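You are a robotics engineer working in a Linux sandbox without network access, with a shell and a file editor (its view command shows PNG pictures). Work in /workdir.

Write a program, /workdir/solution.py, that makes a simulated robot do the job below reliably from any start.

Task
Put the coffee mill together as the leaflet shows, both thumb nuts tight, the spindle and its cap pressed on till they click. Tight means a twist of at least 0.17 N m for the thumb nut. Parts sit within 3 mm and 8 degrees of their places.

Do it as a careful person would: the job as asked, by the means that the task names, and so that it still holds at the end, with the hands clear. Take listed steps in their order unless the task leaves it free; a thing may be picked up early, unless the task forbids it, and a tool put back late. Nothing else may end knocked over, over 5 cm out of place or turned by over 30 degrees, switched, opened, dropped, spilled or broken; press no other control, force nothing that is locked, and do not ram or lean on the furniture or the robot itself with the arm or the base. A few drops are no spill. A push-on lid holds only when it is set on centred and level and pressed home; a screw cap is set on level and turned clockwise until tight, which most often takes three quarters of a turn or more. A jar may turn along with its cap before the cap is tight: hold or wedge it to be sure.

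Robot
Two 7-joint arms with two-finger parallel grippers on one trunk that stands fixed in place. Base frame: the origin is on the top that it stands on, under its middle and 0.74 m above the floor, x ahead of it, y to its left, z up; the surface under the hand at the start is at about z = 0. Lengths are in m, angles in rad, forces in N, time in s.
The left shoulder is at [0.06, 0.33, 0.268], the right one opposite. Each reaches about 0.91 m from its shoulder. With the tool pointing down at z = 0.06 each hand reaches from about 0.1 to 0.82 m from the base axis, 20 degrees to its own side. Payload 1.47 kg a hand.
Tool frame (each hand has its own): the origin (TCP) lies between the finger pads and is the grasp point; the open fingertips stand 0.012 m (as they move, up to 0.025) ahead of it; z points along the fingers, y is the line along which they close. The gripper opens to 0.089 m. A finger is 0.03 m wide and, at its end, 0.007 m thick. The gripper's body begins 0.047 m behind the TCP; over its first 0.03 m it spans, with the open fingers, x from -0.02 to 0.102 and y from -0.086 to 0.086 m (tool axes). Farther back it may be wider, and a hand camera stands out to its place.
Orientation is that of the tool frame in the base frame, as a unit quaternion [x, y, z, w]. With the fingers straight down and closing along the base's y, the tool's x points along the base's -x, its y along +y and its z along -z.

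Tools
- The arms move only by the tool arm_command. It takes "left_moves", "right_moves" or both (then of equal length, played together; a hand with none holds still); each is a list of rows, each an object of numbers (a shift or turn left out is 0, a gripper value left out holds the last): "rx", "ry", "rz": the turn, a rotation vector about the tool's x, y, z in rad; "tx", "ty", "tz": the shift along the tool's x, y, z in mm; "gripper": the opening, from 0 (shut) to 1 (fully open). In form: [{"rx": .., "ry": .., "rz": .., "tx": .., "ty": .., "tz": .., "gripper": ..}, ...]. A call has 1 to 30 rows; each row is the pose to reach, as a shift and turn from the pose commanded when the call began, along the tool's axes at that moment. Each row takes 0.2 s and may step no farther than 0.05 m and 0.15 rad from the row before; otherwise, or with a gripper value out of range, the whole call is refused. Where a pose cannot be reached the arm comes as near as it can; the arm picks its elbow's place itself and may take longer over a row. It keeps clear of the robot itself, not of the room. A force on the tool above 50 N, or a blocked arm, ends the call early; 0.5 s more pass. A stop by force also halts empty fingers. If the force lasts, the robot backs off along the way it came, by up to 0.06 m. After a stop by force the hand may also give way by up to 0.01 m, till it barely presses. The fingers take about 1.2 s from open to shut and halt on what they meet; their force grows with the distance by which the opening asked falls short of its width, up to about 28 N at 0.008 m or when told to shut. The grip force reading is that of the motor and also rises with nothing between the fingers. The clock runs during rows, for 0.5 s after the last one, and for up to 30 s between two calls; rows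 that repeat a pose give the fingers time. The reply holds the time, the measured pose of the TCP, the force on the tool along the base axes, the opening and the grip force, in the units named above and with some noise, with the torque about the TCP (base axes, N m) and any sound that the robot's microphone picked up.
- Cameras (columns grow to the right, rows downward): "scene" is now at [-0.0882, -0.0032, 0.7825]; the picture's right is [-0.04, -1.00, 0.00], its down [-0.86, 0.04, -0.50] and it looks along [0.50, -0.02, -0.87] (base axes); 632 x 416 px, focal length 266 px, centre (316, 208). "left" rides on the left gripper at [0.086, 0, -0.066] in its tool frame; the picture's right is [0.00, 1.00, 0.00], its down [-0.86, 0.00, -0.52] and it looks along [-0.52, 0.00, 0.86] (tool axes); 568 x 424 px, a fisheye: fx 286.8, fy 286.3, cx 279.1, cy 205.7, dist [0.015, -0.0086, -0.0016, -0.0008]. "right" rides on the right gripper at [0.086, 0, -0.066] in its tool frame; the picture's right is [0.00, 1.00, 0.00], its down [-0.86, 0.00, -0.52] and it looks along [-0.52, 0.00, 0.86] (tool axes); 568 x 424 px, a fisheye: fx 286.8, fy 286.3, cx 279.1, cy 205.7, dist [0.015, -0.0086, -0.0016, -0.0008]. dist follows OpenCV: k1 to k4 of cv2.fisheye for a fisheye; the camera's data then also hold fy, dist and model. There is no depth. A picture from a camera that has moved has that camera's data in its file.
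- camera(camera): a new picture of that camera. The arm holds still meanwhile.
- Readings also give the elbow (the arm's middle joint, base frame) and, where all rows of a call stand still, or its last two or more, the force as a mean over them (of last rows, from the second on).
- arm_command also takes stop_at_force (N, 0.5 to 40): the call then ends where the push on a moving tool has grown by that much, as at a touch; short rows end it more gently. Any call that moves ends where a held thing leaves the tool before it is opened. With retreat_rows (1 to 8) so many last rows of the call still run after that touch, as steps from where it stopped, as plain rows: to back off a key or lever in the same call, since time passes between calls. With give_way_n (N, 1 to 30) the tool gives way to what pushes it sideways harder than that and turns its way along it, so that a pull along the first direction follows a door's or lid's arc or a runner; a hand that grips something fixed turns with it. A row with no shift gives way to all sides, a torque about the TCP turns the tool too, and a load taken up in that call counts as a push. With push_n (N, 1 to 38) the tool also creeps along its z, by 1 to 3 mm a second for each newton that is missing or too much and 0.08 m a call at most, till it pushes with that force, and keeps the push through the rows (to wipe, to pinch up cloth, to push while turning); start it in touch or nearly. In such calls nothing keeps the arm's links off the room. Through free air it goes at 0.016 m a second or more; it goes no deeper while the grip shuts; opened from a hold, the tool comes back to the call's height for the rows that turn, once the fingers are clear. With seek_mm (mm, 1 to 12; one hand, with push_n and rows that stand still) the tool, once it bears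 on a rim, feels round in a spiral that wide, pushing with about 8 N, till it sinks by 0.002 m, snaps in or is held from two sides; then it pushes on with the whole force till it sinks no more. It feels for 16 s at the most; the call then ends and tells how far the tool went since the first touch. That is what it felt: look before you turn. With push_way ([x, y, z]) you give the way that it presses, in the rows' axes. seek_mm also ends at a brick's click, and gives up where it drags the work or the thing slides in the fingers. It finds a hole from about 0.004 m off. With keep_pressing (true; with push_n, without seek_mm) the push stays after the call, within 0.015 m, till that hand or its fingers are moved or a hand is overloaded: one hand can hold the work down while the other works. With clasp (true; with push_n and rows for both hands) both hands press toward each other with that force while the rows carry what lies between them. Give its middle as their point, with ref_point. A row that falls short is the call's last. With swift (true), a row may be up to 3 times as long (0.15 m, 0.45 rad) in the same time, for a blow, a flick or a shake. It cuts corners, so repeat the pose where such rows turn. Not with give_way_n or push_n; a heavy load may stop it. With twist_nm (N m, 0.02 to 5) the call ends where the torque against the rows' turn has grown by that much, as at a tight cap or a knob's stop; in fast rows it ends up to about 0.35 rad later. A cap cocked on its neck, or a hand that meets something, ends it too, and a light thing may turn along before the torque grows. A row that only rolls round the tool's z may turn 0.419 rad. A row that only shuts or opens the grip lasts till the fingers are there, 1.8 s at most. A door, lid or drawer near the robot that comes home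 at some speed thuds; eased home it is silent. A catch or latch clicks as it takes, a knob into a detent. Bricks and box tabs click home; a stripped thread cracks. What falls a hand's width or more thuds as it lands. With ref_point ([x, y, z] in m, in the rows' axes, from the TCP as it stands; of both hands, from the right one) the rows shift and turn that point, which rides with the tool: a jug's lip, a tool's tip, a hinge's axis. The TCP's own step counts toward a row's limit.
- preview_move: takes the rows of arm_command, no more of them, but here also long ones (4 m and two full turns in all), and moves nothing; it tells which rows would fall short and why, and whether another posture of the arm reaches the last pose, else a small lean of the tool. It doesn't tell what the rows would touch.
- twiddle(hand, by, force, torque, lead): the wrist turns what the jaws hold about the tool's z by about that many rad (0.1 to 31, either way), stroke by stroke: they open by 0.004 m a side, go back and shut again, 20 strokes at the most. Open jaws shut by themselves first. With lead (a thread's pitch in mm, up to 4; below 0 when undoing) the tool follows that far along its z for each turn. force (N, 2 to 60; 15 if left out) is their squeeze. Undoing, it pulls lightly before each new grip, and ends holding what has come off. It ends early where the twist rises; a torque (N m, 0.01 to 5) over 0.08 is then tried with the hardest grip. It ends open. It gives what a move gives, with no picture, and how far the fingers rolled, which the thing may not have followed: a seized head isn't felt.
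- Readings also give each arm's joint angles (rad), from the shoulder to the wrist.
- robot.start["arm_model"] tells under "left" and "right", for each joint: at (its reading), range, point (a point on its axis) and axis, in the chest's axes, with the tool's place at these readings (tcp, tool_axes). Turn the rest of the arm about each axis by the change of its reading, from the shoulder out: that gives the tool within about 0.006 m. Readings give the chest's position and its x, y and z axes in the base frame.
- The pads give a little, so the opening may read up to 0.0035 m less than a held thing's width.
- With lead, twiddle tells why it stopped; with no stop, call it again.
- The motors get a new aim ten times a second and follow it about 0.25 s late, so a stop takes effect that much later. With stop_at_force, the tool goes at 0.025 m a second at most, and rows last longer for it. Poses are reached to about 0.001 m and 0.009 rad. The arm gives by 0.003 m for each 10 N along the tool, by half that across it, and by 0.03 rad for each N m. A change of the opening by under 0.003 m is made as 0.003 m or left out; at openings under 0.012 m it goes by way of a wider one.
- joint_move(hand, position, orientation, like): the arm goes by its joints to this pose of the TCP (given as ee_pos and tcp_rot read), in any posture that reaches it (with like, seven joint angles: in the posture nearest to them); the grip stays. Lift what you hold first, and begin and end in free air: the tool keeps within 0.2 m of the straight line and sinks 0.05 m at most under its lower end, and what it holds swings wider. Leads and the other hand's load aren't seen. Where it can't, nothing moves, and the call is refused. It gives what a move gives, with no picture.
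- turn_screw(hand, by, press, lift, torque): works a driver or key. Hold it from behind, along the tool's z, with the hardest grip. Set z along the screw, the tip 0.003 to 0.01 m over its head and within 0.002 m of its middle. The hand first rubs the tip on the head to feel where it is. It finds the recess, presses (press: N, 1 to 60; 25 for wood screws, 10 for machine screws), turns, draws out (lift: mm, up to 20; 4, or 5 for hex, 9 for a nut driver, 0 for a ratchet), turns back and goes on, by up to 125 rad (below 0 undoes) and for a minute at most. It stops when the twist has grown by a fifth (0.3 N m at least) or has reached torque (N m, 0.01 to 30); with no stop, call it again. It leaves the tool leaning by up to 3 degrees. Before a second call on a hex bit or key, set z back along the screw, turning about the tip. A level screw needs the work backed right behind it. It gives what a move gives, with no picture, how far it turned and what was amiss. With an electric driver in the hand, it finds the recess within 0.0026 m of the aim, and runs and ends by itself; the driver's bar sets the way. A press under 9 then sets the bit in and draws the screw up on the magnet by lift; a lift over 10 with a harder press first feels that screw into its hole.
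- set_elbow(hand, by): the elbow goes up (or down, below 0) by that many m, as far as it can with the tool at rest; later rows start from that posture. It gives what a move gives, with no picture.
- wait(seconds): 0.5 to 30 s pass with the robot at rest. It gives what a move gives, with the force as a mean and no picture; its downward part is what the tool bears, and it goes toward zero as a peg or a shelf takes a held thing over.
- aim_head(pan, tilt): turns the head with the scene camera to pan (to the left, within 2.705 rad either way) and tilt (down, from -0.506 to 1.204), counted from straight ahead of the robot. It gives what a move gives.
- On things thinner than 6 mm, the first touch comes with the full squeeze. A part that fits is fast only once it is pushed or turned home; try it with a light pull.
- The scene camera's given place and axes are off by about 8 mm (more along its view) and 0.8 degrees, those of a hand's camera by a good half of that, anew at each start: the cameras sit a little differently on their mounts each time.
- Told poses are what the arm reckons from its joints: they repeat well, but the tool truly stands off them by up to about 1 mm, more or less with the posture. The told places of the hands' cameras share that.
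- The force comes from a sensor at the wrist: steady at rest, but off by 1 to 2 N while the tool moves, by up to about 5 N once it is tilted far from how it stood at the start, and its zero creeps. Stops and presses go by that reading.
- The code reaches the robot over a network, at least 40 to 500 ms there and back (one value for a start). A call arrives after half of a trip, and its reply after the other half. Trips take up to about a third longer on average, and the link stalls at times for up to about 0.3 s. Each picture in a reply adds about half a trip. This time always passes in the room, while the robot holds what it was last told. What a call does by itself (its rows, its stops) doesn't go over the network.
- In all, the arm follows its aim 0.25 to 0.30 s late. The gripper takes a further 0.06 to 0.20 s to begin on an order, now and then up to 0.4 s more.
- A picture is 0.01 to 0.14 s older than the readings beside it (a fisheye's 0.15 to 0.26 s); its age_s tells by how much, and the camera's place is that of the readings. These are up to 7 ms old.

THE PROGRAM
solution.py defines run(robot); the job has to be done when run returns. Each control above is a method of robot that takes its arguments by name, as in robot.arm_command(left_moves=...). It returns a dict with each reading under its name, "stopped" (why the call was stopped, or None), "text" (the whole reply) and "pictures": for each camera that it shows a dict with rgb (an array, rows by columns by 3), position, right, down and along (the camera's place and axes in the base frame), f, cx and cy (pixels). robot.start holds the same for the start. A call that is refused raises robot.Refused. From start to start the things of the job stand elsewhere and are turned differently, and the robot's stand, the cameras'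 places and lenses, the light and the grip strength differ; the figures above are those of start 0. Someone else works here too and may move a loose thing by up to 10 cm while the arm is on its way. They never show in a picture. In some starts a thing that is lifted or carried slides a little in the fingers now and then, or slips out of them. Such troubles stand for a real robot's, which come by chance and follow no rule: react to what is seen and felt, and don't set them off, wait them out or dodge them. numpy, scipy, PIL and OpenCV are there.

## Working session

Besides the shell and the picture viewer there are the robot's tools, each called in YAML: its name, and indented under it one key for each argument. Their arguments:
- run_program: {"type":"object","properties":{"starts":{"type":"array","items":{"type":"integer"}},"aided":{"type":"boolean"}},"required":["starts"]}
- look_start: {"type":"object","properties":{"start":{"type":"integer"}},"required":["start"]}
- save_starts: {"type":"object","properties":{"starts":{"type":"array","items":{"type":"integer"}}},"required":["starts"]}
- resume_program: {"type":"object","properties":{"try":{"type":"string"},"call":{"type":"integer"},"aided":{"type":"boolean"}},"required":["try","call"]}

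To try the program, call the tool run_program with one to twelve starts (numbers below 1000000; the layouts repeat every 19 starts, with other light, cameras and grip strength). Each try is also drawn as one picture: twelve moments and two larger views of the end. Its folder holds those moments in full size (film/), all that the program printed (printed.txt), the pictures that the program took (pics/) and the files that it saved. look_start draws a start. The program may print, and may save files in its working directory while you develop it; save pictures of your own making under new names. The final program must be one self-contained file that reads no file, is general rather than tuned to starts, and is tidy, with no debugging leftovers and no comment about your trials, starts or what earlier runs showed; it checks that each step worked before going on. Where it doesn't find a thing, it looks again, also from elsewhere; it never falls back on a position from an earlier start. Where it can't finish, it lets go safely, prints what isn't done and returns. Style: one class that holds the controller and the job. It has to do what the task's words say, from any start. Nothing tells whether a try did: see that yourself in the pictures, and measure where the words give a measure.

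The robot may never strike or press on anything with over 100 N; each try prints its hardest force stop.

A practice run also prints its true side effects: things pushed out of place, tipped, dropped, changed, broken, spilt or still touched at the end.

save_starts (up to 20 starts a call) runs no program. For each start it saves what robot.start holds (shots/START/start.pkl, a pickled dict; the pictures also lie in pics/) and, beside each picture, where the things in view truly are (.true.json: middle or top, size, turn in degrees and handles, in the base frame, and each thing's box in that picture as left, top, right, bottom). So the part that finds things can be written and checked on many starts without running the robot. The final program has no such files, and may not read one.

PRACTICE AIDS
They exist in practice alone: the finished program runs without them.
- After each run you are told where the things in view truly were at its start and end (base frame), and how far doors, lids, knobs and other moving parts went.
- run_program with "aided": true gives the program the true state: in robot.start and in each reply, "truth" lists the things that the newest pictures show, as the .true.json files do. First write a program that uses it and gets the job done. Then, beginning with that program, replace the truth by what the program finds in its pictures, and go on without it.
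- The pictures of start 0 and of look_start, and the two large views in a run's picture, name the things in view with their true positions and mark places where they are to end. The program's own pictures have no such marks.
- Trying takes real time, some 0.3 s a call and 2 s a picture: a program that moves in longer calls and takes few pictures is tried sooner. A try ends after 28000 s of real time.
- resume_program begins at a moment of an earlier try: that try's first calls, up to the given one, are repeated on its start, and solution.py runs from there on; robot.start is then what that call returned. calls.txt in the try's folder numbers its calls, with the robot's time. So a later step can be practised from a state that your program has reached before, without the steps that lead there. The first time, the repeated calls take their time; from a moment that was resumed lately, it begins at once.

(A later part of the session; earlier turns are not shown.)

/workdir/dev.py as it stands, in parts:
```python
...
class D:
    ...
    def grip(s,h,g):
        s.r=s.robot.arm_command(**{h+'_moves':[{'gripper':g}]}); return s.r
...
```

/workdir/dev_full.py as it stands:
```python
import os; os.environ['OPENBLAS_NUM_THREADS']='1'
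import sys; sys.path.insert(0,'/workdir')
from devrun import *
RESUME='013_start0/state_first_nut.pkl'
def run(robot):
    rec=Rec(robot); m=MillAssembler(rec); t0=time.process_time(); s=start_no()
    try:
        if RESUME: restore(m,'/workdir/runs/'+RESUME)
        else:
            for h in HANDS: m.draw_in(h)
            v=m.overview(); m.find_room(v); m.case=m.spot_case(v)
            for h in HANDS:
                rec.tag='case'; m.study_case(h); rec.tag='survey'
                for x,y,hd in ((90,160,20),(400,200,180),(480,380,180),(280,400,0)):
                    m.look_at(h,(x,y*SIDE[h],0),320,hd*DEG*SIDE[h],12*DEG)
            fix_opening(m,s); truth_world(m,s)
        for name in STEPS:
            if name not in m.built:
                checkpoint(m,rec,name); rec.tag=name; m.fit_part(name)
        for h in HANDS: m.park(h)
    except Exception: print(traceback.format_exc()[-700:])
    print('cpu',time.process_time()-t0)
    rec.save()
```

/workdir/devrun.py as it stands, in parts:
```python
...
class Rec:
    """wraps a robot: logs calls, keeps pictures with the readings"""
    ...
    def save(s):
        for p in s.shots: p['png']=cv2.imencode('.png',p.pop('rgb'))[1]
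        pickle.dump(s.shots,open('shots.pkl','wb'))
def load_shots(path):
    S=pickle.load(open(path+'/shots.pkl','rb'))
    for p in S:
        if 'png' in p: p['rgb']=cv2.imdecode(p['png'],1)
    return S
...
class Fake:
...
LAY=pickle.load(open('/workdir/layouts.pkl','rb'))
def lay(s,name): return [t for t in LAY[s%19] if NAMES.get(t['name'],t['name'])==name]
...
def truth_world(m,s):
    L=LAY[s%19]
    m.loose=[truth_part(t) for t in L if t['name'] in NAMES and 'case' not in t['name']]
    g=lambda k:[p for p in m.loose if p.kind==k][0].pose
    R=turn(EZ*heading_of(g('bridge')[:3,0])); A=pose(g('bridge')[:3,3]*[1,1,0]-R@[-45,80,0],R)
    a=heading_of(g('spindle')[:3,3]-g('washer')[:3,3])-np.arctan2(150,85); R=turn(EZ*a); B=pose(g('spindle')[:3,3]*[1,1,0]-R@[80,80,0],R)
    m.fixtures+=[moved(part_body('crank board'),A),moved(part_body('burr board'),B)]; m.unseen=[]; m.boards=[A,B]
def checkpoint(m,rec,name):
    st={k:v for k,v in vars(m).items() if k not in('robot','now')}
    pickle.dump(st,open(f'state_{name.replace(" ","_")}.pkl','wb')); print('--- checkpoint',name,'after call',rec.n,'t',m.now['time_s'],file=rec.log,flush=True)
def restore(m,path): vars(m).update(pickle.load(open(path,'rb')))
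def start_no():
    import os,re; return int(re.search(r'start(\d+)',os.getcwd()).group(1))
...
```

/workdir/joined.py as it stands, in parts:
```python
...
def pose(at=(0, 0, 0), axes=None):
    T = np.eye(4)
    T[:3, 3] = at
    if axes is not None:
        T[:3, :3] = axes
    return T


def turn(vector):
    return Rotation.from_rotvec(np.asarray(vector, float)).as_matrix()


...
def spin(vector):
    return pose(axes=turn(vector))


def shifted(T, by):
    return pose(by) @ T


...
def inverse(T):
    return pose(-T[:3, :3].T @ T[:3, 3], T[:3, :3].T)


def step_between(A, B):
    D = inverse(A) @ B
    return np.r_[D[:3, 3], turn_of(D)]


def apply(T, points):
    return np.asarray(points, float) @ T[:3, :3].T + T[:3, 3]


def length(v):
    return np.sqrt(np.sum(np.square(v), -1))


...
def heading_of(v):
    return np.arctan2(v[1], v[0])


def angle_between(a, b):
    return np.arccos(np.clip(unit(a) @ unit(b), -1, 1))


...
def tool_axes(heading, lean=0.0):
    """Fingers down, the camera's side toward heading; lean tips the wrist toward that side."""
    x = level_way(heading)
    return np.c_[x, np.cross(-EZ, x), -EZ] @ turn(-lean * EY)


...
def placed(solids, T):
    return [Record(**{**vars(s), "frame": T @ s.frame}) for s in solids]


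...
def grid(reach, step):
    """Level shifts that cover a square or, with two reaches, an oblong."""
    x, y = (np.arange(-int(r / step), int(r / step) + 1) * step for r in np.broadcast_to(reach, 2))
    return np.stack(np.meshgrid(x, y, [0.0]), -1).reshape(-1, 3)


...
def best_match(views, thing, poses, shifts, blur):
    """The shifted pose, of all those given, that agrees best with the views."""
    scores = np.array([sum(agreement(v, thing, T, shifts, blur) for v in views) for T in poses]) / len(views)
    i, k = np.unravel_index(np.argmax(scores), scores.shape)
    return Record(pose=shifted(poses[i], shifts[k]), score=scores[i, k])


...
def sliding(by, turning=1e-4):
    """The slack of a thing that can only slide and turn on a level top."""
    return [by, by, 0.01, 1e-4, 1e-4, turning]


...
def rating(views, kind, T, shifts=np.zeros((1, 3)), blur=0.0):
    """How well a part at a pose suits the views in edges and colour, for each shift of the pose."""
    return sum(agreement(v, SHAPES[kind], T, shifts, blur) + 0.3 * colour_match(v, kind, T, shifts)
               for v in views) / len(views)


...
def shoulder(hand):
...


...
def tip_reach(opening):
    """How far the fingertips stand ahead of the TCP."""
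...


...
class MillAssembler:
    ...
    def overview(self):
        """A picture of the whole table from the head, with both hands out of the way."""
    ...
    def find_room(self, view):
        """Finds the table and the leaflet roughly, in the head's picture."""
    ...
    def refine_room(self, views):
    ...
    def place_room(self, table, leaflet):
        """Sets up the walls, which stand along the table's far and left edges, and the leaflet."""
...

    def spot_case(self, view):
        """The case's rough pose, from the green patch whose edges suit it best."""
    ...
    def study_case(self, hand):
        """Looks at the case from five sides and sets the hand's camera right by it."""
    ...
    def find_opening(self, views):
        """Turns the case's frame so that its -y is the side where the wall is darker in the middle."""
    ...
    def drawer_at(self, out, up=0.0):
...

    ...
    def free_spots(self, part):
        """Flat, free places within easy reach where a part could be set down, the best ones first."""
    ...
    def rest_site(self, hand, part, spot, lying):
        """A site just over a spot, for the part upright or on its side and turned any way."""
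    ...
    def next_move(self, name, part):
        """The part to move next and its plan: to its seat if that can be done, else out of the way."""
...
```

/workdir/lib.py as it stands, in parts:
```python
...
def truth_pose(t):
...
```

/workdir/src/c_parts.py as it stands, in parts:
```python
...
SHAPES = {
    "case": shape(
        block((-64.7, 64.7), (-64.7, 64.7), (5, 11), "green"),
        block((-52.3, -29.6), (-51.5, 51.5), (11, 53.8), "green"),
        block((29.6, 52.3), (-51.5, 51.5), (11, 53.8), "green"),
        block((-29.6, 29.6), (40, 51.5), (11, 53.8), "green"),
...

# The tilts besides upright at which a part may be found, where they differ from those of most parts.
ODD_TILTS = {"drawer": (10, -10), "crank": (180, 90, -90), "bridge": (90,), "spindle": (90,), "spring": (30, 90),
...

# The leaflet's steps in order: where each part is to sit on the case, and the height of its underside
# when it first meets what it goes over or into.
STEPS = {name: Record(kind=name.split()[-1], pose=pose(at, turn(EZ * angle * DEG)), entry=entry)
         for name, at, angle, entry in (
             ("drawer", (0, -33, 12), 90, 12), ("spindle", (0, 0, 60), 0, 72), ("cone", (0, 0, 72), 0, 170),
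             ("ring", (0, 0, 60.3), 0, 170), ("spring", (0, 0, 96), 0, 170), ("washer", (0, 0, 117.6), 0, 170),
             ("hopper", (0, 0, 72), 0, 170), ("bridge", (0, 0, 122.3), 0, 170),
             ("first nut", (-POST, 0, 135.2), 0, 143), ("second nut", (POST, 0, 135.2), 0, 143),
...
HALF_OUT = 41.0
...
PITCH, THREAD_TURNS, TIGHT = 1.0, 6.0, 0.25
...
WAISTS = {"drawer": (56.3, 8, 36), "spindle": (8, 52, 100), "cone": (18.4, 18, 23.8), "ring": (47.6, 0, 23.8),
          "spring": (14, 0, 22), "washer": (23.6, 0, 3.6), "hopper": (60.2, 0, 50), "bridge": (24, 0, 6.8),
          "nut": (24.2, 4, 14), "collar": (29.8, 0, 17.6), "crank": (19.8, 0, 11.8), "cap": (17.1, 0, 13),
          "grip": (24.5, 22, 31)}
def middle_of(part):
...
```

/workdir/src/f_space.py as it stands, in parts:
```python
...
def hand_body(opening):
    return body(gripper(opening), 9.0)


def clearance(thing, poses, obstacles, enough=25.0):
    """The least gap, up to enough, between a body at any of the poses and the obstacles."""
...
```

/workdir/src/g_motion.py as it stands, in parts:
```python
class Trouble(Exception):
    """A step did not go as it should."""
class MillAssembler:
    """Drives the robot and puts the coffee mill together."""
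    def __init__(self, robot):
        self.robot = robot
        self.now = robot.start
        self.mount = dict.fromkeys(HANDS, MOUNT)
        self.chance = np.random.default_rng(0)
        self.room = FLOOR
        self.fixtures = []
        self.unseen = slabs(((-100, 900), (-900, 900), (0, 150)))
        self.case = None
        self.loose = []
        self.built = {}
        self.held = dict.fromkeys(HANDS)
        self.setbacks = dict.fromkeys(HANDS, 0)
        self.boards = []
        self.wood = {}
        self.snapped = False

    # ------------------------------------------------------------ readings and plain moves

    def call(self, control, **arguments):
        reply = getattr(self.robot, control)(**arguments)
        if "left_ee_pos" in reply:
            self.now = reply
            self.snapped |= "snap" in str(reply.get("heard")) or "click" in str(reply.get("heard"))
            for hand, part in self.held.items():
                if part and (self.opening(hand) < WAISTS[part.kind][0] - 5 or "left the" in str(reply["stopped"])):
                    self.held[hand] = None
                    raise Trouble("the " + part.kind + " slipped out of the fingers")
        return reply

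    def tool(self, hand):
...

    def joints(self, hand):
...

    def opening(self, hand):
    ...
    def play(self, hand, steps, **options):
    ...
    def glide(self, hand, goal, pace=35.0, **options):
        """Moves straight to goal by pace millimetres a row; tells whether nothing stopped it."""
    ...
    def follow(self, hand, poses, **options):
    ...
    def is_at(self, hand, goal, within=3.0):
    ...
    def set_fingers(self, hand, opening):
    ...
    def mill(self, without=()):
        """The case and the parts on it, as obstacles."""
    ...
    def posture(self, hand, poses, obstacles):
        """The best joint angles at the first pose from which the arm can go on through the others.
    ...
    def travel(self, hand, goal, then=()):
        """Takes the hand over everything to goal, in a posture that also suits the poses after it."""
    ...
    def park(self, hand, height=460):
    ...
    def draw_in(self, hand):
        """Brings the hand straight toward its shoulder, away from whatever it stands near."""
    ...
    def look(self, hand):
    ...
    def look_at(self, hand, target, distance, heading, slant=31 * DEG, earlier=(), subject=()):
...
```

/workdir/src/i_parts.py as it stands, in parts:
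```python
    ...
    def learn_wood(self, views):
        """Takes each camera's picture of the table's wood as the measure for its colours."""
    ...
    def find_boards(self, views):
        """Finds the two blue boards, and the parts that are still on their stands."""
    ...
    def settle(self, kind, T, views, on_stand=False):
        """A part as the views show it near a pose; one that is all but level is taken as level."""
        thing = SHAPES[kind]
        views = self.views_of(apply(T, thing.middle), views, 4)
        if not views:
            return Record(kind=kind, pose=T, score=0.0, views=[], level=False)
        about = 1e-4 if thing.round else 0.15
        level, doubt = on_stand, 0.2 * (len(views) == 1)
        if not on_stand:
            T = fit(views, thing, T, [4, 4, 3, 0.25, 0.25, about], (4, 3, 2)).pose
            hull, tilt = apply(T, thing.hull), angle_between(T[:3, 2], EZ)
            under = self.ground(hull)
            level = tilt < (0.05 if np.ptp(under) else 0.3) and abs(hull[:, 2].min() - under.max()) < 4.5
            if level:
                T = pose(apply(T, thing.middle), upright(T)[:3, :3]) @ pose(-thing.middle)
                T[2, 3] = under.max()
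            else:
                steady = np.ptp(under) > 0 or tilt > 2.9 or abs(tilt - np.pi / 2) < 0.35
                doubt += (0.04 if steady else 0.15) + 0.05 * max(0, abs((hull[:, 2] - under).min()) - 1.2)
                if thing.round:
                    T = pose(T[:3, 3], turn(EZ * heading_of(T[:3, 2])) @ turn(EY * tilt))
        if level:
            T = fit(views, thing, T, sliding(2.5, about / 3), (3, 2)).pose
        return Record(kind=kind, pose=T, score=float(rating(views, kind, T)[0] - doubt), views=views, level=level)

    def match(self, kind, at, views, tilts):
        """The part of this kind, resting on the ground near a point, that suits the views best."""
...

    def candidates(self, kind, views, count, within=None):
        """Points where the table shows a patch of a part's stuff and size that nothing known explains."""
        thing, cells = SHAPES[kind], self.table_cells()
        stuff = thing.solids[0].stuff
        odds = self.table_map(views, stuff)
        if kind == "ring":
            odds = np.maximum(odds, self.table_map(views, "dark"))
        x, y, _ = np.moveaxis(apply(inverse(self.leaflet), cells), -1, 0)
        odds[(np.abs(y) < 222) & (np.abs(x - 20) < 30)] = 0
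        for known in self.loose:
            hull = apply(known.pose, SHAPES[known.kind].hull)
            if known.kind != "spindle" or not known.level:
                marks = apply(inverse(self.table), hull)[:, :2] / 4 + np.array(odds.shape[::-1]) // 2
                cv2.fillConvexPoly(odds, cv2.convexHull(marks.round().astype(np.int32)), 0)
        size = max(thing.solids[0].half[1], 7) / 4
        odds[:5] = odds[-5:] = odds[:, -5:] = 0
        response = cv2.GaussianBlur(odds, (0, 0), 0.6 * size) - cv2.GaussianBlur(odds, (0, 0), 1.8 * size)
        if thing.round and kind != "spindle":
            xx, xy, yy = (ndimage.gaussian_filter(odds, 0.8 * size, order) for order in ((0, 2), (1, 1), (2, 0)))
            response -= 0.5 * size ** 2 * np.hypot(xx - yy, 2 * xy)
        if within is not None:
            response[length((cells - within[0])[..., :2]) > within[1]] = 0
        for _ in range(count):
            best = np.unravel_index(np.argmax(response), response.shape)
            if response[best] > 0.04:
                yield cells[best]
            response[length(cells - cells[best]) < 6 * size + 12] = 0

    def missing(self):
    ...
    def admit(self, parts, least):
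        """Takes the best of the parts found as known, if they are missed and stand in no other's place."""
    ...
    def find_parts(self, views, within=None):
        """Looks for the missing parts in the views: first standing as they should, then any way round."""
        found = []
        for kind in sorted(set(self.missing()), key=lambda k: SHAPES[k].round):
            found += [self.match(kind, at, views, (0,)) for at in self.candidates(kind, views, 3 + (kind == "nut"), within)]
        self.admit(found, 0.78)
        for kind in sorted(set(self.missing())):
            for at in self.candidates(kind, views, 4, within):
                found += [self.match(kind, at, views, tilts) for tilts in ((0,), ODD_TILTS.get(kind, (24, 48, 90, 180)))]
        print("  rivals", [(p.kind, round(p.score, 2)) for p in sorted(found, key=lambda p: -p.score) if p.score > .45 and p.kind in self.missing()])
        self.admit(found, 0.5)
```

```bash
cd /workdir; cat > src/j_search.py <<'E'
    # ------------------------------------------------------------ searching

    def scan(self, hand, places):
        """Views from above of places on the hand's side of the table."""
        views = []
        for x, y, heading, slant in places:
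            try:
                views.append(self.look_at(hand, (x, y * SIDE[hand], 0), 320, heading * DEG * SIDE[hand], slant * DEG))
            except Trouble as trouble:
                print("  scan", trouble)
                self.rise(hand)
        return views

    def survey(self):
        """Finds the room, the case, the boards and the parts."""
        for hand in HANDS:
            self.draw_in(hand)
        view = self.overview()
        self.find_room(view)
        self.case = self.spot_case(view)
        views = []
        for hand in HANDS:
            views += self.study_case(hand) + self.scan(hand, MAIN_PLACES)
        self.refine_room(views)
        self.find_opening(views)
        self.learn_wood(views)
        self.find_boards(views)
        self.find_parts(views)
        self.unseen = []

    def look_round(self, point, distance, slant, count, subject=()):
        """Views of a point from different sides, by the hand that is nearer to it."""
        views = []
        for hand in sorted(HANDS, key=lambda h: length(shoulder(h) - point) + 250 * self.setbacks[h]):
            try:
                while len(views) < count:
                    heading = heading_of(point - shoulder(hand)) + (-0.9, 0.9, 2.5)[len(views) % 3]
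                    views.append(self.look_at(hand, point, distance, heading, slant * DEG, views, subject))
            except Trouble as trouble:
                print("  look round", trouble)
                self.rise(hand)
        return views

    def lose(self, part):
        self.loose = [p for p in self.loose if p is not part]
        self.last_seen[part.kind] = middle_of(part)

    def fetch(self, name):
        """The loose part for a step; one that is missing is sought where it last was, then everywhere."""
        kind, views = STEPS[name].kind, []
        for places in (None, MAIN_PLACES, FAR_PLACES):
            if any(p.kind == kind for p in self.loose):
                break
            if places:
                views += [view for hand in HANDS for view in self.scan(hand, places)]
            elif kind in self.last_seen:
                views += self.look_round(self.last_seen[kind] * [1, 1, 0], 300, 22, 2)
            if views:
                self.find_parts(views)
        parts = [p for p in self.loose if p.kind == kind]
        if not parts:
            raise Trouble("the " + kind + " was not found")
        return min(parts, key=lambda p: (not p.level, length(middle_of(p) - self.case[:3, 3])))

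    def inspect(self, part):
        """Looks at a part from near by, to learn for sure what it is and how it lies."""
        at = middle_of(part)
        views = self.look_round(at, 150 + 1.5 * length(SHAPES[part.kind].hull).max(), 35, 3, [part])
        self.lose(part)
        found = [self.settle(part.kind, part.pose, views)]
        for kind in set(self.missing()) | {part.kind}:
            if kind == part.kind or SHAPES[kind].solids[0].stuff == SHAPES[part.kind].solids[0].stuff and SHAPES[kind].round:
                found += [self.match(kind, at, views, tilts) for tilts in ((0,), odd_tilts(kind))]
        print("  inspected", [(p.kind, round(p.score, 2), round(angle_between(p.pose[:3, 2], EZ) / DEG)) for p in found])
        best = max(found, key=lambda p: p.score + 0.1 * (p.kind == part.kind))
        best.sure = True
        self.admit([best], 0.45)
E
cat > src/l_work.py <<'E'
    # ------------------------------------------------------------ taking and setting down

    def locate(self, part, view):
        """Brings a part's pose up to date from the view before the grip; tells whether it is still there."""
        thing, before = SHAPES[part.kind], part.pose
        about = 1e-4 if thing.round else 0.05
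        if part.level:
            shifts = grid(7, 1)
            T = shifted(before, shifts[np.argmax(rating([view], part.kind, before, shifts, 1.0) - 0.01 * length(shifts))])
            part.pose = fit([view], thing, T, sliding(2, about), (3, 2)).pose
        else:
            part.pose = fit([view, *part.views], thing, before, [2, 2, 2, 0.1, 0.1, about], (3, 2)).pose
        score, off = rating([view], part.kind, part.pose)[0], step_between(before, part.pose)
        print("  located", part.kind, off[:3], round(score, 2), round(part.score, 2))
        return score > min(0.45, 0.45 * part.score) and length(off[:3]) < 3.5 and length(off[3:]) < 0.1

    def close_in(self, hand, goal):
        """Comes down to goal, slowly at the end; tells whether nothing was in the way."""
        return (self.glide(hand, shifted(goal, 30 * EZ)) and not self.follow(
            hand, [shifted(goal, h * EZ) for h in (25, 20, 15, 11, 7, 3.5, 0)], stop_at_force=6)["stopped"]
            or self.is_at(hand, goal, 1.5))

    def take(self, part, plan):
        hand, width = plan.hand, WAISTS[part.kind][0]
        self.set_fingers(hand, plan.pick.opening)
        self.travel(hand, plan.pick.first, [plan.pick.goal])
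        there = self.locate(part, self.look(hand))
        part.sure = False
        if not there:
            self.lose(part)
            raise Trouble("the " + part.kind + " is no longer where it was")
        goal = part.pose @ plan.pick.turn @ plan.grip.pose
        if not self.close_in(hand, goal):
            raise Trouble("something is in the way of the " + part.kind)
        self.set_fingers(hand, 0)
        off = step_between(goal, self.tool(hand))
        print("  grasp off", off[:3], "opening", round(self.opening(hand), 1), width)
        if not width - 4 < self.opening(hand) < width + 2.5:
            self.set_fingers(hand, plan.pick.opening)
            raise Trouble("the fingers did not close on the " + part.kind)
        self.lose(part)
        self.held[hand] = Record(kind=part.kind, hold=inverse(plan.grip.pose @ pose(off[:3] * [1, 0, 1])),
                                 exact=part.level, grip=plan.grip)
        if not self.glide(hand, shifted(self.tool(hand), 55 * EZ), pace=14):
            raise Trouble("the " + part.kind + " caught on something")

    def refit_hold(self, hand, view):
        """Sees how the part truly sits between the fingers, where it may have slid or swung."""
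        part, thing = self.held[hand], SHAPES[self.held[hand].kind]
        T, about = view.tool @ part.hold, 0.06 if part.kind == "crank" else 1e-4
        waist = pose(np.mean(WAISTS[part.kind][1:]) * EZ)
        near = fit([view], thing, T, [1.5, 0.7, 0.4, 1e-4, 0.008 if part.exact else 0.03, about], (4, 3, 2)).pose
        shifts = grid(9, 1)[:, [0, 2, 1]] @ T[:3, :3].T
        found = [near]
        for angle in np.array([0, -5, 5, -10, 10, -17, 17]) * DEG:
            swung = T @ waist @ spin(angle * EY) @ inverse(waist)
            found.append(shifted(swung, shifts[np.argmax(rating([view], part.kind, swung, shifts, 1.5))]))
        rough = max(found[1:], key=lambda F: rating([view], part.kind, F, blur=1.5)[0])
        far = fit([view], thing, rough, [3, 0.7, 3, 1e-4, 0.08, about], (4, 3, 2)).pose
        scores = [rating([view], part.kind, F)[0] for F in (near, far)]
        print("  in hand", *[step_between(T, F)[[0, 1, 2, 4, 5]] * [1, 1, 1, 57, 57] for F in (near, far)], np.array(scores))
        part.exact &= scores[1] < scores[0] + 0.08
        part.hold = inverse(view.tool) @ (far if scores[1] > scores[0] + 0.08 else near)

    def height_over(self, hand, goal):
        return self.tool(hand)[2, 3] - goal[2, 3]

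    def lower(self, hand, goal, force=4.0, beyond=3.0):
        """Goes straight down to goal and a little beyond, till it touches; gives the height left."""
        top = self.height_over(hand, goal) - 2
        heights = np.linspace(top, -beyond, int(np.clip((top + beyond) / 3, 2, 30)))
        self.follow(hand, [shifted(goal, h * EZ) for h in heights], stop_at_force=force)
        return self.height_over(hand, goal)

    def push_down(self, hand, force, rows=4, **options):
        way = self.tool(hand)[:3, :3].T @ -EZ
        return self.play(hand, [np.zeros(6)] * rows, push_n=force, push_way=way.tolist(), **options)

    def let_go(self, hand, opening, rise):
        self.held[hand] = None
        self.set_fingers(hand, opening)
        self.glide(hand, shifted(self.tool(hand), rise * EZ), pace=20)

    def set_down(self, hand, site, stance):
        """Puts the held part on a free spot."""
        part, T = self.held[hand], site.pose @ stance.turn
        self.travel(hand, stance.first, [stance.goal])
        self.refit_hold(hand, self.look(hand))
        self.lower(hand, T @ inverse(part.hold), 2.5, 5)
        T = self.tool(hand) @ part.hold
        self.let_go(hand, stance.opening, 50)
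        self.loose.append(Record(kind=part.kind, pose=T, score=0.0, views=[], level=False, sure=False))

    def put_away(self, hand):
        """Sets whatever a hand holds down on a free spot."""
        held = self.held[hand]
        part = Record(kind=held.kind, pose=self.tool(hand) @ held.hold)
        for spot in self.free_spots(part):
            site = self.rest_site(hand, part, spot, held.kind == "spindle" or held.grip.pose[2, 2] > 0)
            stance = self.stance(site, held.grip)
            if stance:
                return self.set_down(hand, site, stance)
        raise Trouble("no free spot for the " + held.kind)

    # ------------------------------------------------------------ fitting parts to the case

    def mill_solids(self, hand, view, without=()):
        """The parts on the case and in the hand, which may hide things from a view."""
        held = self.held[hand]
        solids = [s for o in self.mill(without)[1:] for s in o.solids]
        return solids + (placed(SHAPES[held.kind].solids, view.tool @ held.hold) if held else [])

    def refit_case(self, hand, view):
        found = fit([view], SHAPES["case"], self.case, sliding(2, 0.01), (4, 2, 2), self.mill_solids(hand, view))
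        print("  case", step_between(self.case, found.pose)[[0, 1, 5]] * [1, 1, 57], round(found.support, 2))
        if found.support < 0.22:
            self.case_in_doubt = True
            raise Trouble("the case is not where it was")
        self.case = found.pose

    def find_case_again(self):
        views = self.look_round(self.case[:3, 3] + 60 * EZ, 330, 22, 2)
        poses = [self.case @ spin(EZ * a * DEG) for a in range(-44, 45, 4)]
        rough = best_match(views, SHAPES["case"], poses, grid(110, 4), 1.5).pose
        self.case = fit(views, SHAPES["case"], rough, sliding(4, 0.05), (4, 3, 2)).pose
        self.case_in_doubt = False

    def thread_on(self, name, plan):
        """Brings the held part down onto its seat; gives the tool's pose at which it sits home."""
        hand, step = plan.hand, STEPS[name]
        entry = step.entry - step.pose[2, 3]
        slack = {"spindle": 3.5, "cap": 3.5}.get(name, 2.0)

        def goal():
            return self.seat(name) @ plan.place.turn @ inverse(self.held[hand].hold)

        self.travel(hand, shifted(goal(), (entry + 18) * EZ), [goal()])
        for _ in range(3):
            for again in (True, False):
                view, before = self.look(hand), goal()
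                self.refit_hold(hand, view)
                self.refit_case(hand, view)
                if not again or self.is_at(hand, shifted(goal(), (entry + 18) * EZ), 3.5):
                    break
                self.glide(hand, shifted(goal(), (entry + 18) * EZ))
            for heights in ((14, 10), (6.5, 3)):
                self.follow(hand, [shifted(goal(), (entry + h) * EZ) for h in heights])
            self.snapped = False
            left = self.lower(hand, goal(), beyond=3 if self.held[hand].exact else 7)
            print("  left", round(left, 1), self.force(hand))
            for _ in range(3):
                if left > slack and not self.snapped:
                    before = left
                    self.push_down(hand, 8, seek_mm=4)
                    left = self.height_over(hand, goal())
                    print("  sought", step_between(goal(), self.tool(hand))[:3], self.snapped)
                    if left > before - 1.5:
                        break
            if self.snapped or left <= slack + 2 * (not self.held[hand].exact):
                return goal()
            self.glide(hand, shifted(self.tool(hand), (entry + 18 - left) * EZ), pace=12)
        raise Trouble("the " + step.kind + " would not go on")

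    def check_seat(self, hand, name):
        """Sees that a part that was let go sits in its place."""
        step, seat, view = STEPS[name], self.seat(name), self.look(hand)
        others = placed(SHAPES["case"].solids, self.case) + self.mill_solids(hand, view, [name])
        about = 1e-4 if SHAPES[step.kind].round else 0.08
        found = fit([view], SHAPES[step.kind], seat, [0.7, 0.7, 2, 0.01, 0.01, about], (5, 3, 2), others)
        off = step_between(seat, found.pose)
        print("  seated", off[[0, 1, 2, 5]] * [1, 1, 1, 57], round(found.support, 2), found.count)
        self.built[name] = Record(kind=step.kind, pose=inverse(self.case) @ seat @ spin(off[5] * EZ))

    def press_home(self, hand, name, opening, rise):
        """Presses the spindle or its cap till it clicks: in the grip, or else with shut fingers from above."""
        for force in (10, 14, 18):
            if not self.snapped:
                self.push_down(hand, force)
        print("  pressed", self.snapped, self.force(hand))
        self.let_go(hand, opening, rise)
        if not self.snapped:
            top = pose(self.seat(name)[:3, 3] + SHAPES[name].hull[:, 2].max() * EZ, tool_axes(0))
            goals = [top @ spin(EZ * a * DEG) @ pose((0, 0, -tip_reach(0))) for a in range(0, 360, 30)]
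            self.built[name] = STEPS[name]
            hand, goal = self.easiest(hand, goals)
            self.rise(hand)
            self.set_fingers(hand, 0)
            self.travel(hand, shifted(goal, 30 * EZ), [goal])
            self.lower(hand, goal)
            for force in (20, 30):
                if not self.snapped:
                    self.push_down(hand, force, 6)
            print("  pressed on top", self.snapped, round(self.height_over(hand, goal), 1))
            self.glide(hand, shifted(self.tool(hand), 30 * EZ))
            self.set_fingers(hand, 50)
        return hand

    def easiest(self, first, goals):
        """The hand, first of all this one, and the goal that it reaches best from above."""
        for hand in sorted(HANDS, key=lambda h: h != first):
            obstacles = self.obstacles(hand)
            plans = [(self.posture(hand, [shifted(T, 60 * EZ), T], obstacles), T) for T in goals
                     if clearance(hand_body(40), [shifted(T, 30 * EZ)], obstacles, 5) >= 5]
            plans = [(plan.cost + 0.1 * length(plan.joints - self.joints(hand)), T) for plan, T in plans if plan]
            if plans:
                return hand, min(plans, key=lambda item: item[0])[1]
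        raise Trouble("no hand gets there")

    def screw(self, hand, name, turns):
        """Turns a thumb nut down its post by so many turns or till it is tight; tells whether it is."""
        nut = self.built[name]
        top = self.case @ nut.pose @ pose(5 * EZ, tool_axes(0)) @ pose((0, 0, -tip_reach(24)))
        hand, goal = self.easiest(hand, [top @ spin(EZ * a * DEG) for a in range(0, 360, 15)])
        self.set_fingers(hand, 38)
        self.travel(hand, shifted(goal, 45 * EZ), [goal])
        before = self.case
        self.refit_case(hand, self.look(hand))
        if not self.close_in(hand, self.case @ inverse(before) @ goal):
            raise Trouble("something is in the way of the thumb nut")
        self.set_fingers(hand, 0)
        if abs(self.opening(hand) - WAISTS["nut"][0]) > 3:
            del self.built[name]
            self.last_seen["nut"] = self.case[:3, 3]
            self.set_fingers(hand, 38)
            raise Trouble("the thumb nut is not on its post")
        angle, tight = 2 * np.pi * turns, False
        while angle > 0.2 and not tight:
            reply = self.call("twiddle", hand=hand, by=float(min(angle, 31)), torque=TIGHT, lead=PITCH)
            rolled = reply["fingers rolled"]
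            angle -= max(rolled, 1.0)
            nut.pose = shifted(nut.pose, -PITCH * rolled / (2 * np.pi) * EZ)
            tight = "torque asked" in str(reply["stopped"])
            print("  twiddled", name, rolled, reply["strokes"], reply["stopped"], round(nut.pose[2, 3], 2))
        self.let_go(hand, 38, 45)
        return tight

    def slide_drawer_in(self, plan):
        hand = plan.hand

        def goal(out, up):
            return self.drawer_at(out, up) @ plan.place.turn @ inverse(self.held[hand].hold)

        start = HALF_OUT + 55
        self.travel(hand, goal(start, 45), [goal(HALF_OUT, 0)])
        for _ in range(2):
            view = self.look(hand)
            self.refit_hold(hand, view)
            self.refit_case(hand, view)
            if not self.follow(hand, [goal(start, up) for up in (35, 25, 15, 8, 2.5)], stop_at_force=6)["stopped"]:
                self.follow(hand, [goal(out, 2.5) for out in np.linspace(start - 3, HALF_OUT, 14)], stop_at_force=5)
            print("  in", step_between(goal(HALF_OUT, 2.5), self.tool(hand))[:3], self.force(hand))
            if self.is_at(hand, goal(HALF_OUT, 2.5), 4):
                self.lower(hand, goal(HALF_OUT, 0), 3)
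                self.let_go(hand, plan.place.opening, 45)
                self.built["drawer"] = Record(kind="drawer", pose=inverse(self.case) @ self.drawer_at(HALF_OUT))
                return
            self.glide(hand, goal(start, max(2.5, self.height_over(hand, goal(start, 0)))), pace=10)
            self.glide(hand, goal(start, 45))
        raise Trouble("the drawer would not go in")

    def push_drawer_home(self, hand):
        """Pushes the drawer's knob with shut fingers till the drawer stops."""
        self.set_fingers(hand, 0)
        inward, axes = self.case[:3, 1], self.tool(hand)[:3, :3]
        points = hand_body(0).points @ axes.T
        height = 21 - points[:, 2].min()
        front = (points[points[:, 2] + height < 36] @ inward).max()

        def pusher(out, up=0.0):
            knob = apply(self.drawer_at(out), SHAPES["drawer"].hull[:, 0].min() * EX)
            return pose(knob * [1, 1, 0] - front * inward + (height + up) * EZ, axes)

        out = HALF_OUT + 9
        self.glide(hand, pusher(out, 45))
        self.follow(hand, [pusher(out, up) for up in (30, 15, 6, 0)], stop_at_force=6)
        for force in (4, 9):
            if out > 2.5:
                self.follow(hand, [pusher(o) for o in np.linspace(out - 3, -8, int(out / 3) + 3)], stop_at_force=force)
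                out = (pusher(0)[:3, 3] - self.tool(hand)[:3, 3]) @ inward
                print("  pushed", round(out, 1), self.force(hand))
        self.follow(hand, [pusher(out + 8, up) for up in (0, 25, 60)])
        self.built["drawer"] = STEPS["drawer"]
        if abs(out) > 4:
            raise Trouble("the drawer did not go home")

    # ------------------------------------------------------------ the job

    def advance(self, name):
        """Does the next thing that a step needs: a closer look, a part moved aside, or the fitting itself."""
        if self.case_in_doubt:
            self.find_case_again()
        part = self.fetch(name)
        if not part.sure:
            return self.inspect(part)
        part, plan, final = self.next_move(name, part)
        if not part.sure:
            return self.inspect(part)
        if plan is None:
            part.sure = False
            raise Trouble("no grip was found for the " + part.kind)
        print(name, "|", part.kind, final, plan.hand, plan.grip.lean, plan.grip.height, plan.grip.aside, round(plan.cost, 1))
        hand = self.busy = plan.hand
        self.take(part, plan)
        if not final:
            return self.set_down(hand, plan.site, plan.place)
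        if name == "drawer":
            self.slide_drawer_in(plan)
            return self.push_drawer_home(hand)
        self.thread_on(name, plan)
        rise = max(STEPS[name].entry - STEPS[name].pose[2, 3] + 10, 25)
        if name in ("spindle", "cap"):
            hand = self.press_home(hand, name, plan.place.opening, rise)
        else:
            self.let_go(hand, plan.place.opening, rise)
        self.check_seat(hand, name)

    def rise(self, hand):
        T = self.tool(hand)
        if T[2, 3] < 230:
            self.glide(hand, shifted(T, (230 - T[2, 3]) * EZ), pace=20)

    def recover(self):
        for hand in HANDS:
            self.rise(hand)
            if self.held[hand]:
                self.put_away(hand)

    def insist(self, work, done):
        """Repeats a piece of work till it is done, getting over troubles on the way."""
        self.setbacks = dict.fromkeys(HANDS, 0)
        troubles = []
        for _ in range(20):
            if done():
                return
            try:
                if troubles and troubles[-1]:
                    self.recover()
                    troubles.append(None)
                work()
            except Trouble as trouble:
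                print("  TROUBLE", trouble, self.now["time_s"])
                self.setbacks[self.busy] += "way for" in str(trouble) or "met" in str(trouble)
                troubles.append(trouble)
                if sum(map(bool, troubles)) > 6:
                    raise
        raise Trouble("too many tries")

    def do_step(self, name):
        self.insist(lambda: self.advance(name), lambda: name in self.built)
        if name == "first nut":
            self.screw(self.busy, name, THREAD_TURNS - 0.6)
        if name == "second nut":
            for nut, turns in ((name, THREAD_TURNS + 2), ("first nut", 2), (name, 1)):
                self.screw(self.busy, nut, turns)
E
python - <<'E'
p='src/i_parts.py'; s=open(p).read()
s=s.replace("return Record(kind=kind, pose=T, score=0.0, views=[], level=False)","return Record(kind=kind, pose=T, score=0.0, views=[], level=False, sure=False)")
s=s.replace('''        return Record(kind=kind, pose=T, score=float(rating(views, kind, T)[0] - doubt), views=views, level=level)''','''        score = float(rating(views, kind, T)[0] - doubt)
        return Record(kind=kind, pose=T, score=score, views=views, level=level,
                      sure=on_stand or (level and score > 0.72 and len(views) > 1))''')
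s=s.replace("ODD_TILTS.get(kind, (24, 48, 90, 180))","odd_tilts(kind)").replace(", within=None","").replace(", within)",")")
s=s.replace('''        if within is not None:
            response[length((cells - within[0])[..., :2]) > within[1]] = 0
''','')
s=s.replace('''        print("  rivals", [(p.kind, round(p.score, 2)) for p in sorted(found, key=lambda p: -p.score) if p.score > .45 and p.kind in self.missing()])
        self.admit(found, 0.5)''','''        self.admit(found, 0.5)
        print("  known", [(p.kind, round(p.score, 2), round(angle_between(p.pose[:3, 2], EZ) / DEG)) for p in self.loose if not p.sure], "missing", self.missing())''')
open(p,'w').write(s)
p='src/c_parts.py'; s=open(p).read()
a=s.index('# The tilts besides'); b=s.index("# The leaflet's steps")
s=s[:a]+s[b:]
s+='''

def odd_tilts(kind):
    """The tilts besides upright at which a part may be found."""
    return {"drawer": (10, -10), "crank": (180, 90, -90), "bridge": (90,), "spindle": (90,), "spring": (30, 90),
            "washer": (20,), "hopper": (12, 90, 180), "ring": (18, 90)}.get(kind, (24, 48, 90, 180))
'''
open(p,'w').write(s)
p='src/f_space.py'; s=open(p).read()
s+='''
# Places on the left half of the table to look at, each with the camera's side and slant in degrees.
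MAIN_PLACES = (90, 160, 20, 12), (400, 200, 180, 12), (480, 380, 180, 12), (280, 400, 0, 12)
FAR_PLACES = (60, 480, -20, 35), (620, 330, 180, 30), (-30, 170, -20, 35), (300, 60, 90, 20), (330, 520, -90, 25)
'''
open(p,'w').write(s)
p='src/g_motion.py'; s=open(p).read()
s=s.replace("        self.boards = []\n","        self.boards = []\n        self.last_seen = {}\n        self.case_in_doubt = False\n        self.busy = HANDS[0]\n")
s=s.replace(''' or "left the" in str(reply["stopped"])):
                    self.held[hand] = None''','''):
                    self.held[hand] = None
                    self.last_seen[part.kind] = self.tool(hand)[:3, 3]''')
open(p,'w').write(s)
s=open('devrun.py').read()
s=s.replace('''    st={k:v for k,v in vars(m).items() if k not in('robot','now')}
''','''    st={k:v for k,v in vars(m).items() if k not in('robot','now')}
    st['loose']=[Record(**{**vars(p),'views':[],'sure':p.sure and p.level}) for p in m.loose]
''')
s=s.replace("def restore(m,path): vars(m).update(pickle.load(open(path,'rb')))","def restore(m,path): vars(m).update(pickle.load(open(path,'rb')))")
open('devrun.py','w').write(s)
E
cat > solution.py <<'E'
import os; os.environ['OPENBLAS_NUM_THREADS']='1'
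import sys; sys.path.insert(0,'/workdir')
from devrun import *
import contextlib
RESUME=None
STOP=None
def run(robot):
    rec=Rec(robot); m=MillAssembler(rec); t0=time.process_time(); s=start_no(); last='all done'
    with contextlib.redirect_stdout(rec.log):
      try:
        if RESUME: restore(m,'/workdir/runs/'+RESUME)
        else:
            rec.tag='survey'; m.survey()
        for name in STEPS:
            if name not in m.built:
                checkpoint(m,rec,name); rec.tag=name
                if name==STOP: break
                m.do_step(name)
        for h in HANDS: m.park(h)
      except Exception as e: print(traceback.format_exc()); last=f'FAILED at {rec.tag}: {e!r}'
    print(last,'cpu',round(time.process_time()-t0))
    rec.log.flush(); rec.save()
E
cp solution.py dev_full.py
cat > t_plan.py <<'E'
from devrun import *
import sys
S=load_shots('runs/013_start0')
LEAF={0:(600,-50)}
for s in map(int,sys.argv[1:]):
    m=MillAssembler(Fake(S[0]['now'])); lf=[t['centre'] for t in LAY[s] if 'leaflet' in t['name']]
    lf=np.array(lf[0])*1000 if lf else np.array([610,0,0])
    m.place_room(pose((lf[0]-275,lf[1],0)),pose((lf[0]-94,lf[1],0))); truth_world(m,s); m.case=truth_pose(lay(s,'case')[0]); out=[]; t0=time.time()
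    for p in m.loose:
        p.level=True; p.sure=True
        if p.tilt>60: p.pose=pose(middle_of(p),turn(EY*p.tilt*DEG))@pose(-SHAPES[p.kind].middle)
    for name,st in STEPS.items():
        for k in range(6):
            part=[p for p in m.loose if p.kind==st.kind][0]
            mv,p,final=m.next_move(name,part)
            if not p: out.append(f'**{name}:{mv.kind} NONE**'); break
            if not final or p.cost>3.2: out.append(f"{name}:{mv.kind}{'' if final else '>aside'} {p.hand[0]} {p.grip.lean} {p.cost:.1f}")
            if final: break
            mv.pose=shifted(p.site.pose@p.place.turn,-3*EZ)
        m.loose=[p for p in m.loose if p is not part]; m.built[name]=Record(kind=st.kind,pose=st.pose)
    print(s,round(time.time()-t0),out,flush=True)
E
(python t_plan.py 0 1 2 3 4 5 6 7 8 9 > v/p1.txt 2>&1 &) ; OPENBLAS_NUM_THREADS=1 timeout 560 python t_plan.py 10 11 12 13 14 15 16 17 18 > v/p2.txt 2>&1; cat v/p1.txt v/p2.txt
```

```text
0 35 []
1 64 ['**grip:grip NONE**']
2 263 ['drawer:drawer l 45 4.8', 'cone:ring>aside l 0 0.6', 'cone:spring>aside l 0 0.8', 'cone:spring>aside l 0 0.9', 'cone:spring>aside l 0 0.9', 'cone:spring>aside l 0 0.9', 'cone:spring>aside l 0 0.9']
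3 54 []
10 20 []
11 39 ['drawer:crank>aside l 9 3.6', 'drawer:grip>aside r 0 1.0', 'crank:crank r -35 4.1']
12 53 []
13 42 ['drawer:grip>aside r 0 1.4']
14 41 ['drawer:drawer l 25 4.7']
15 53 ['drawer:hopper>aside l 14 1.7', 'ring:ring r 25 3.7']
16 50 []
17 57 ['**grip:grip NONE**']
18 101 ['crank:cap>aside r 0 1.0', 'crank:cap>aside r 0 1.1', 'crank:cap>aside r 0 1.1', 'crank:cap>aside r 0 1.1', 'crank:cap>aside r 0 1.1', 'crank:cap>aside r 0 1.1']
```

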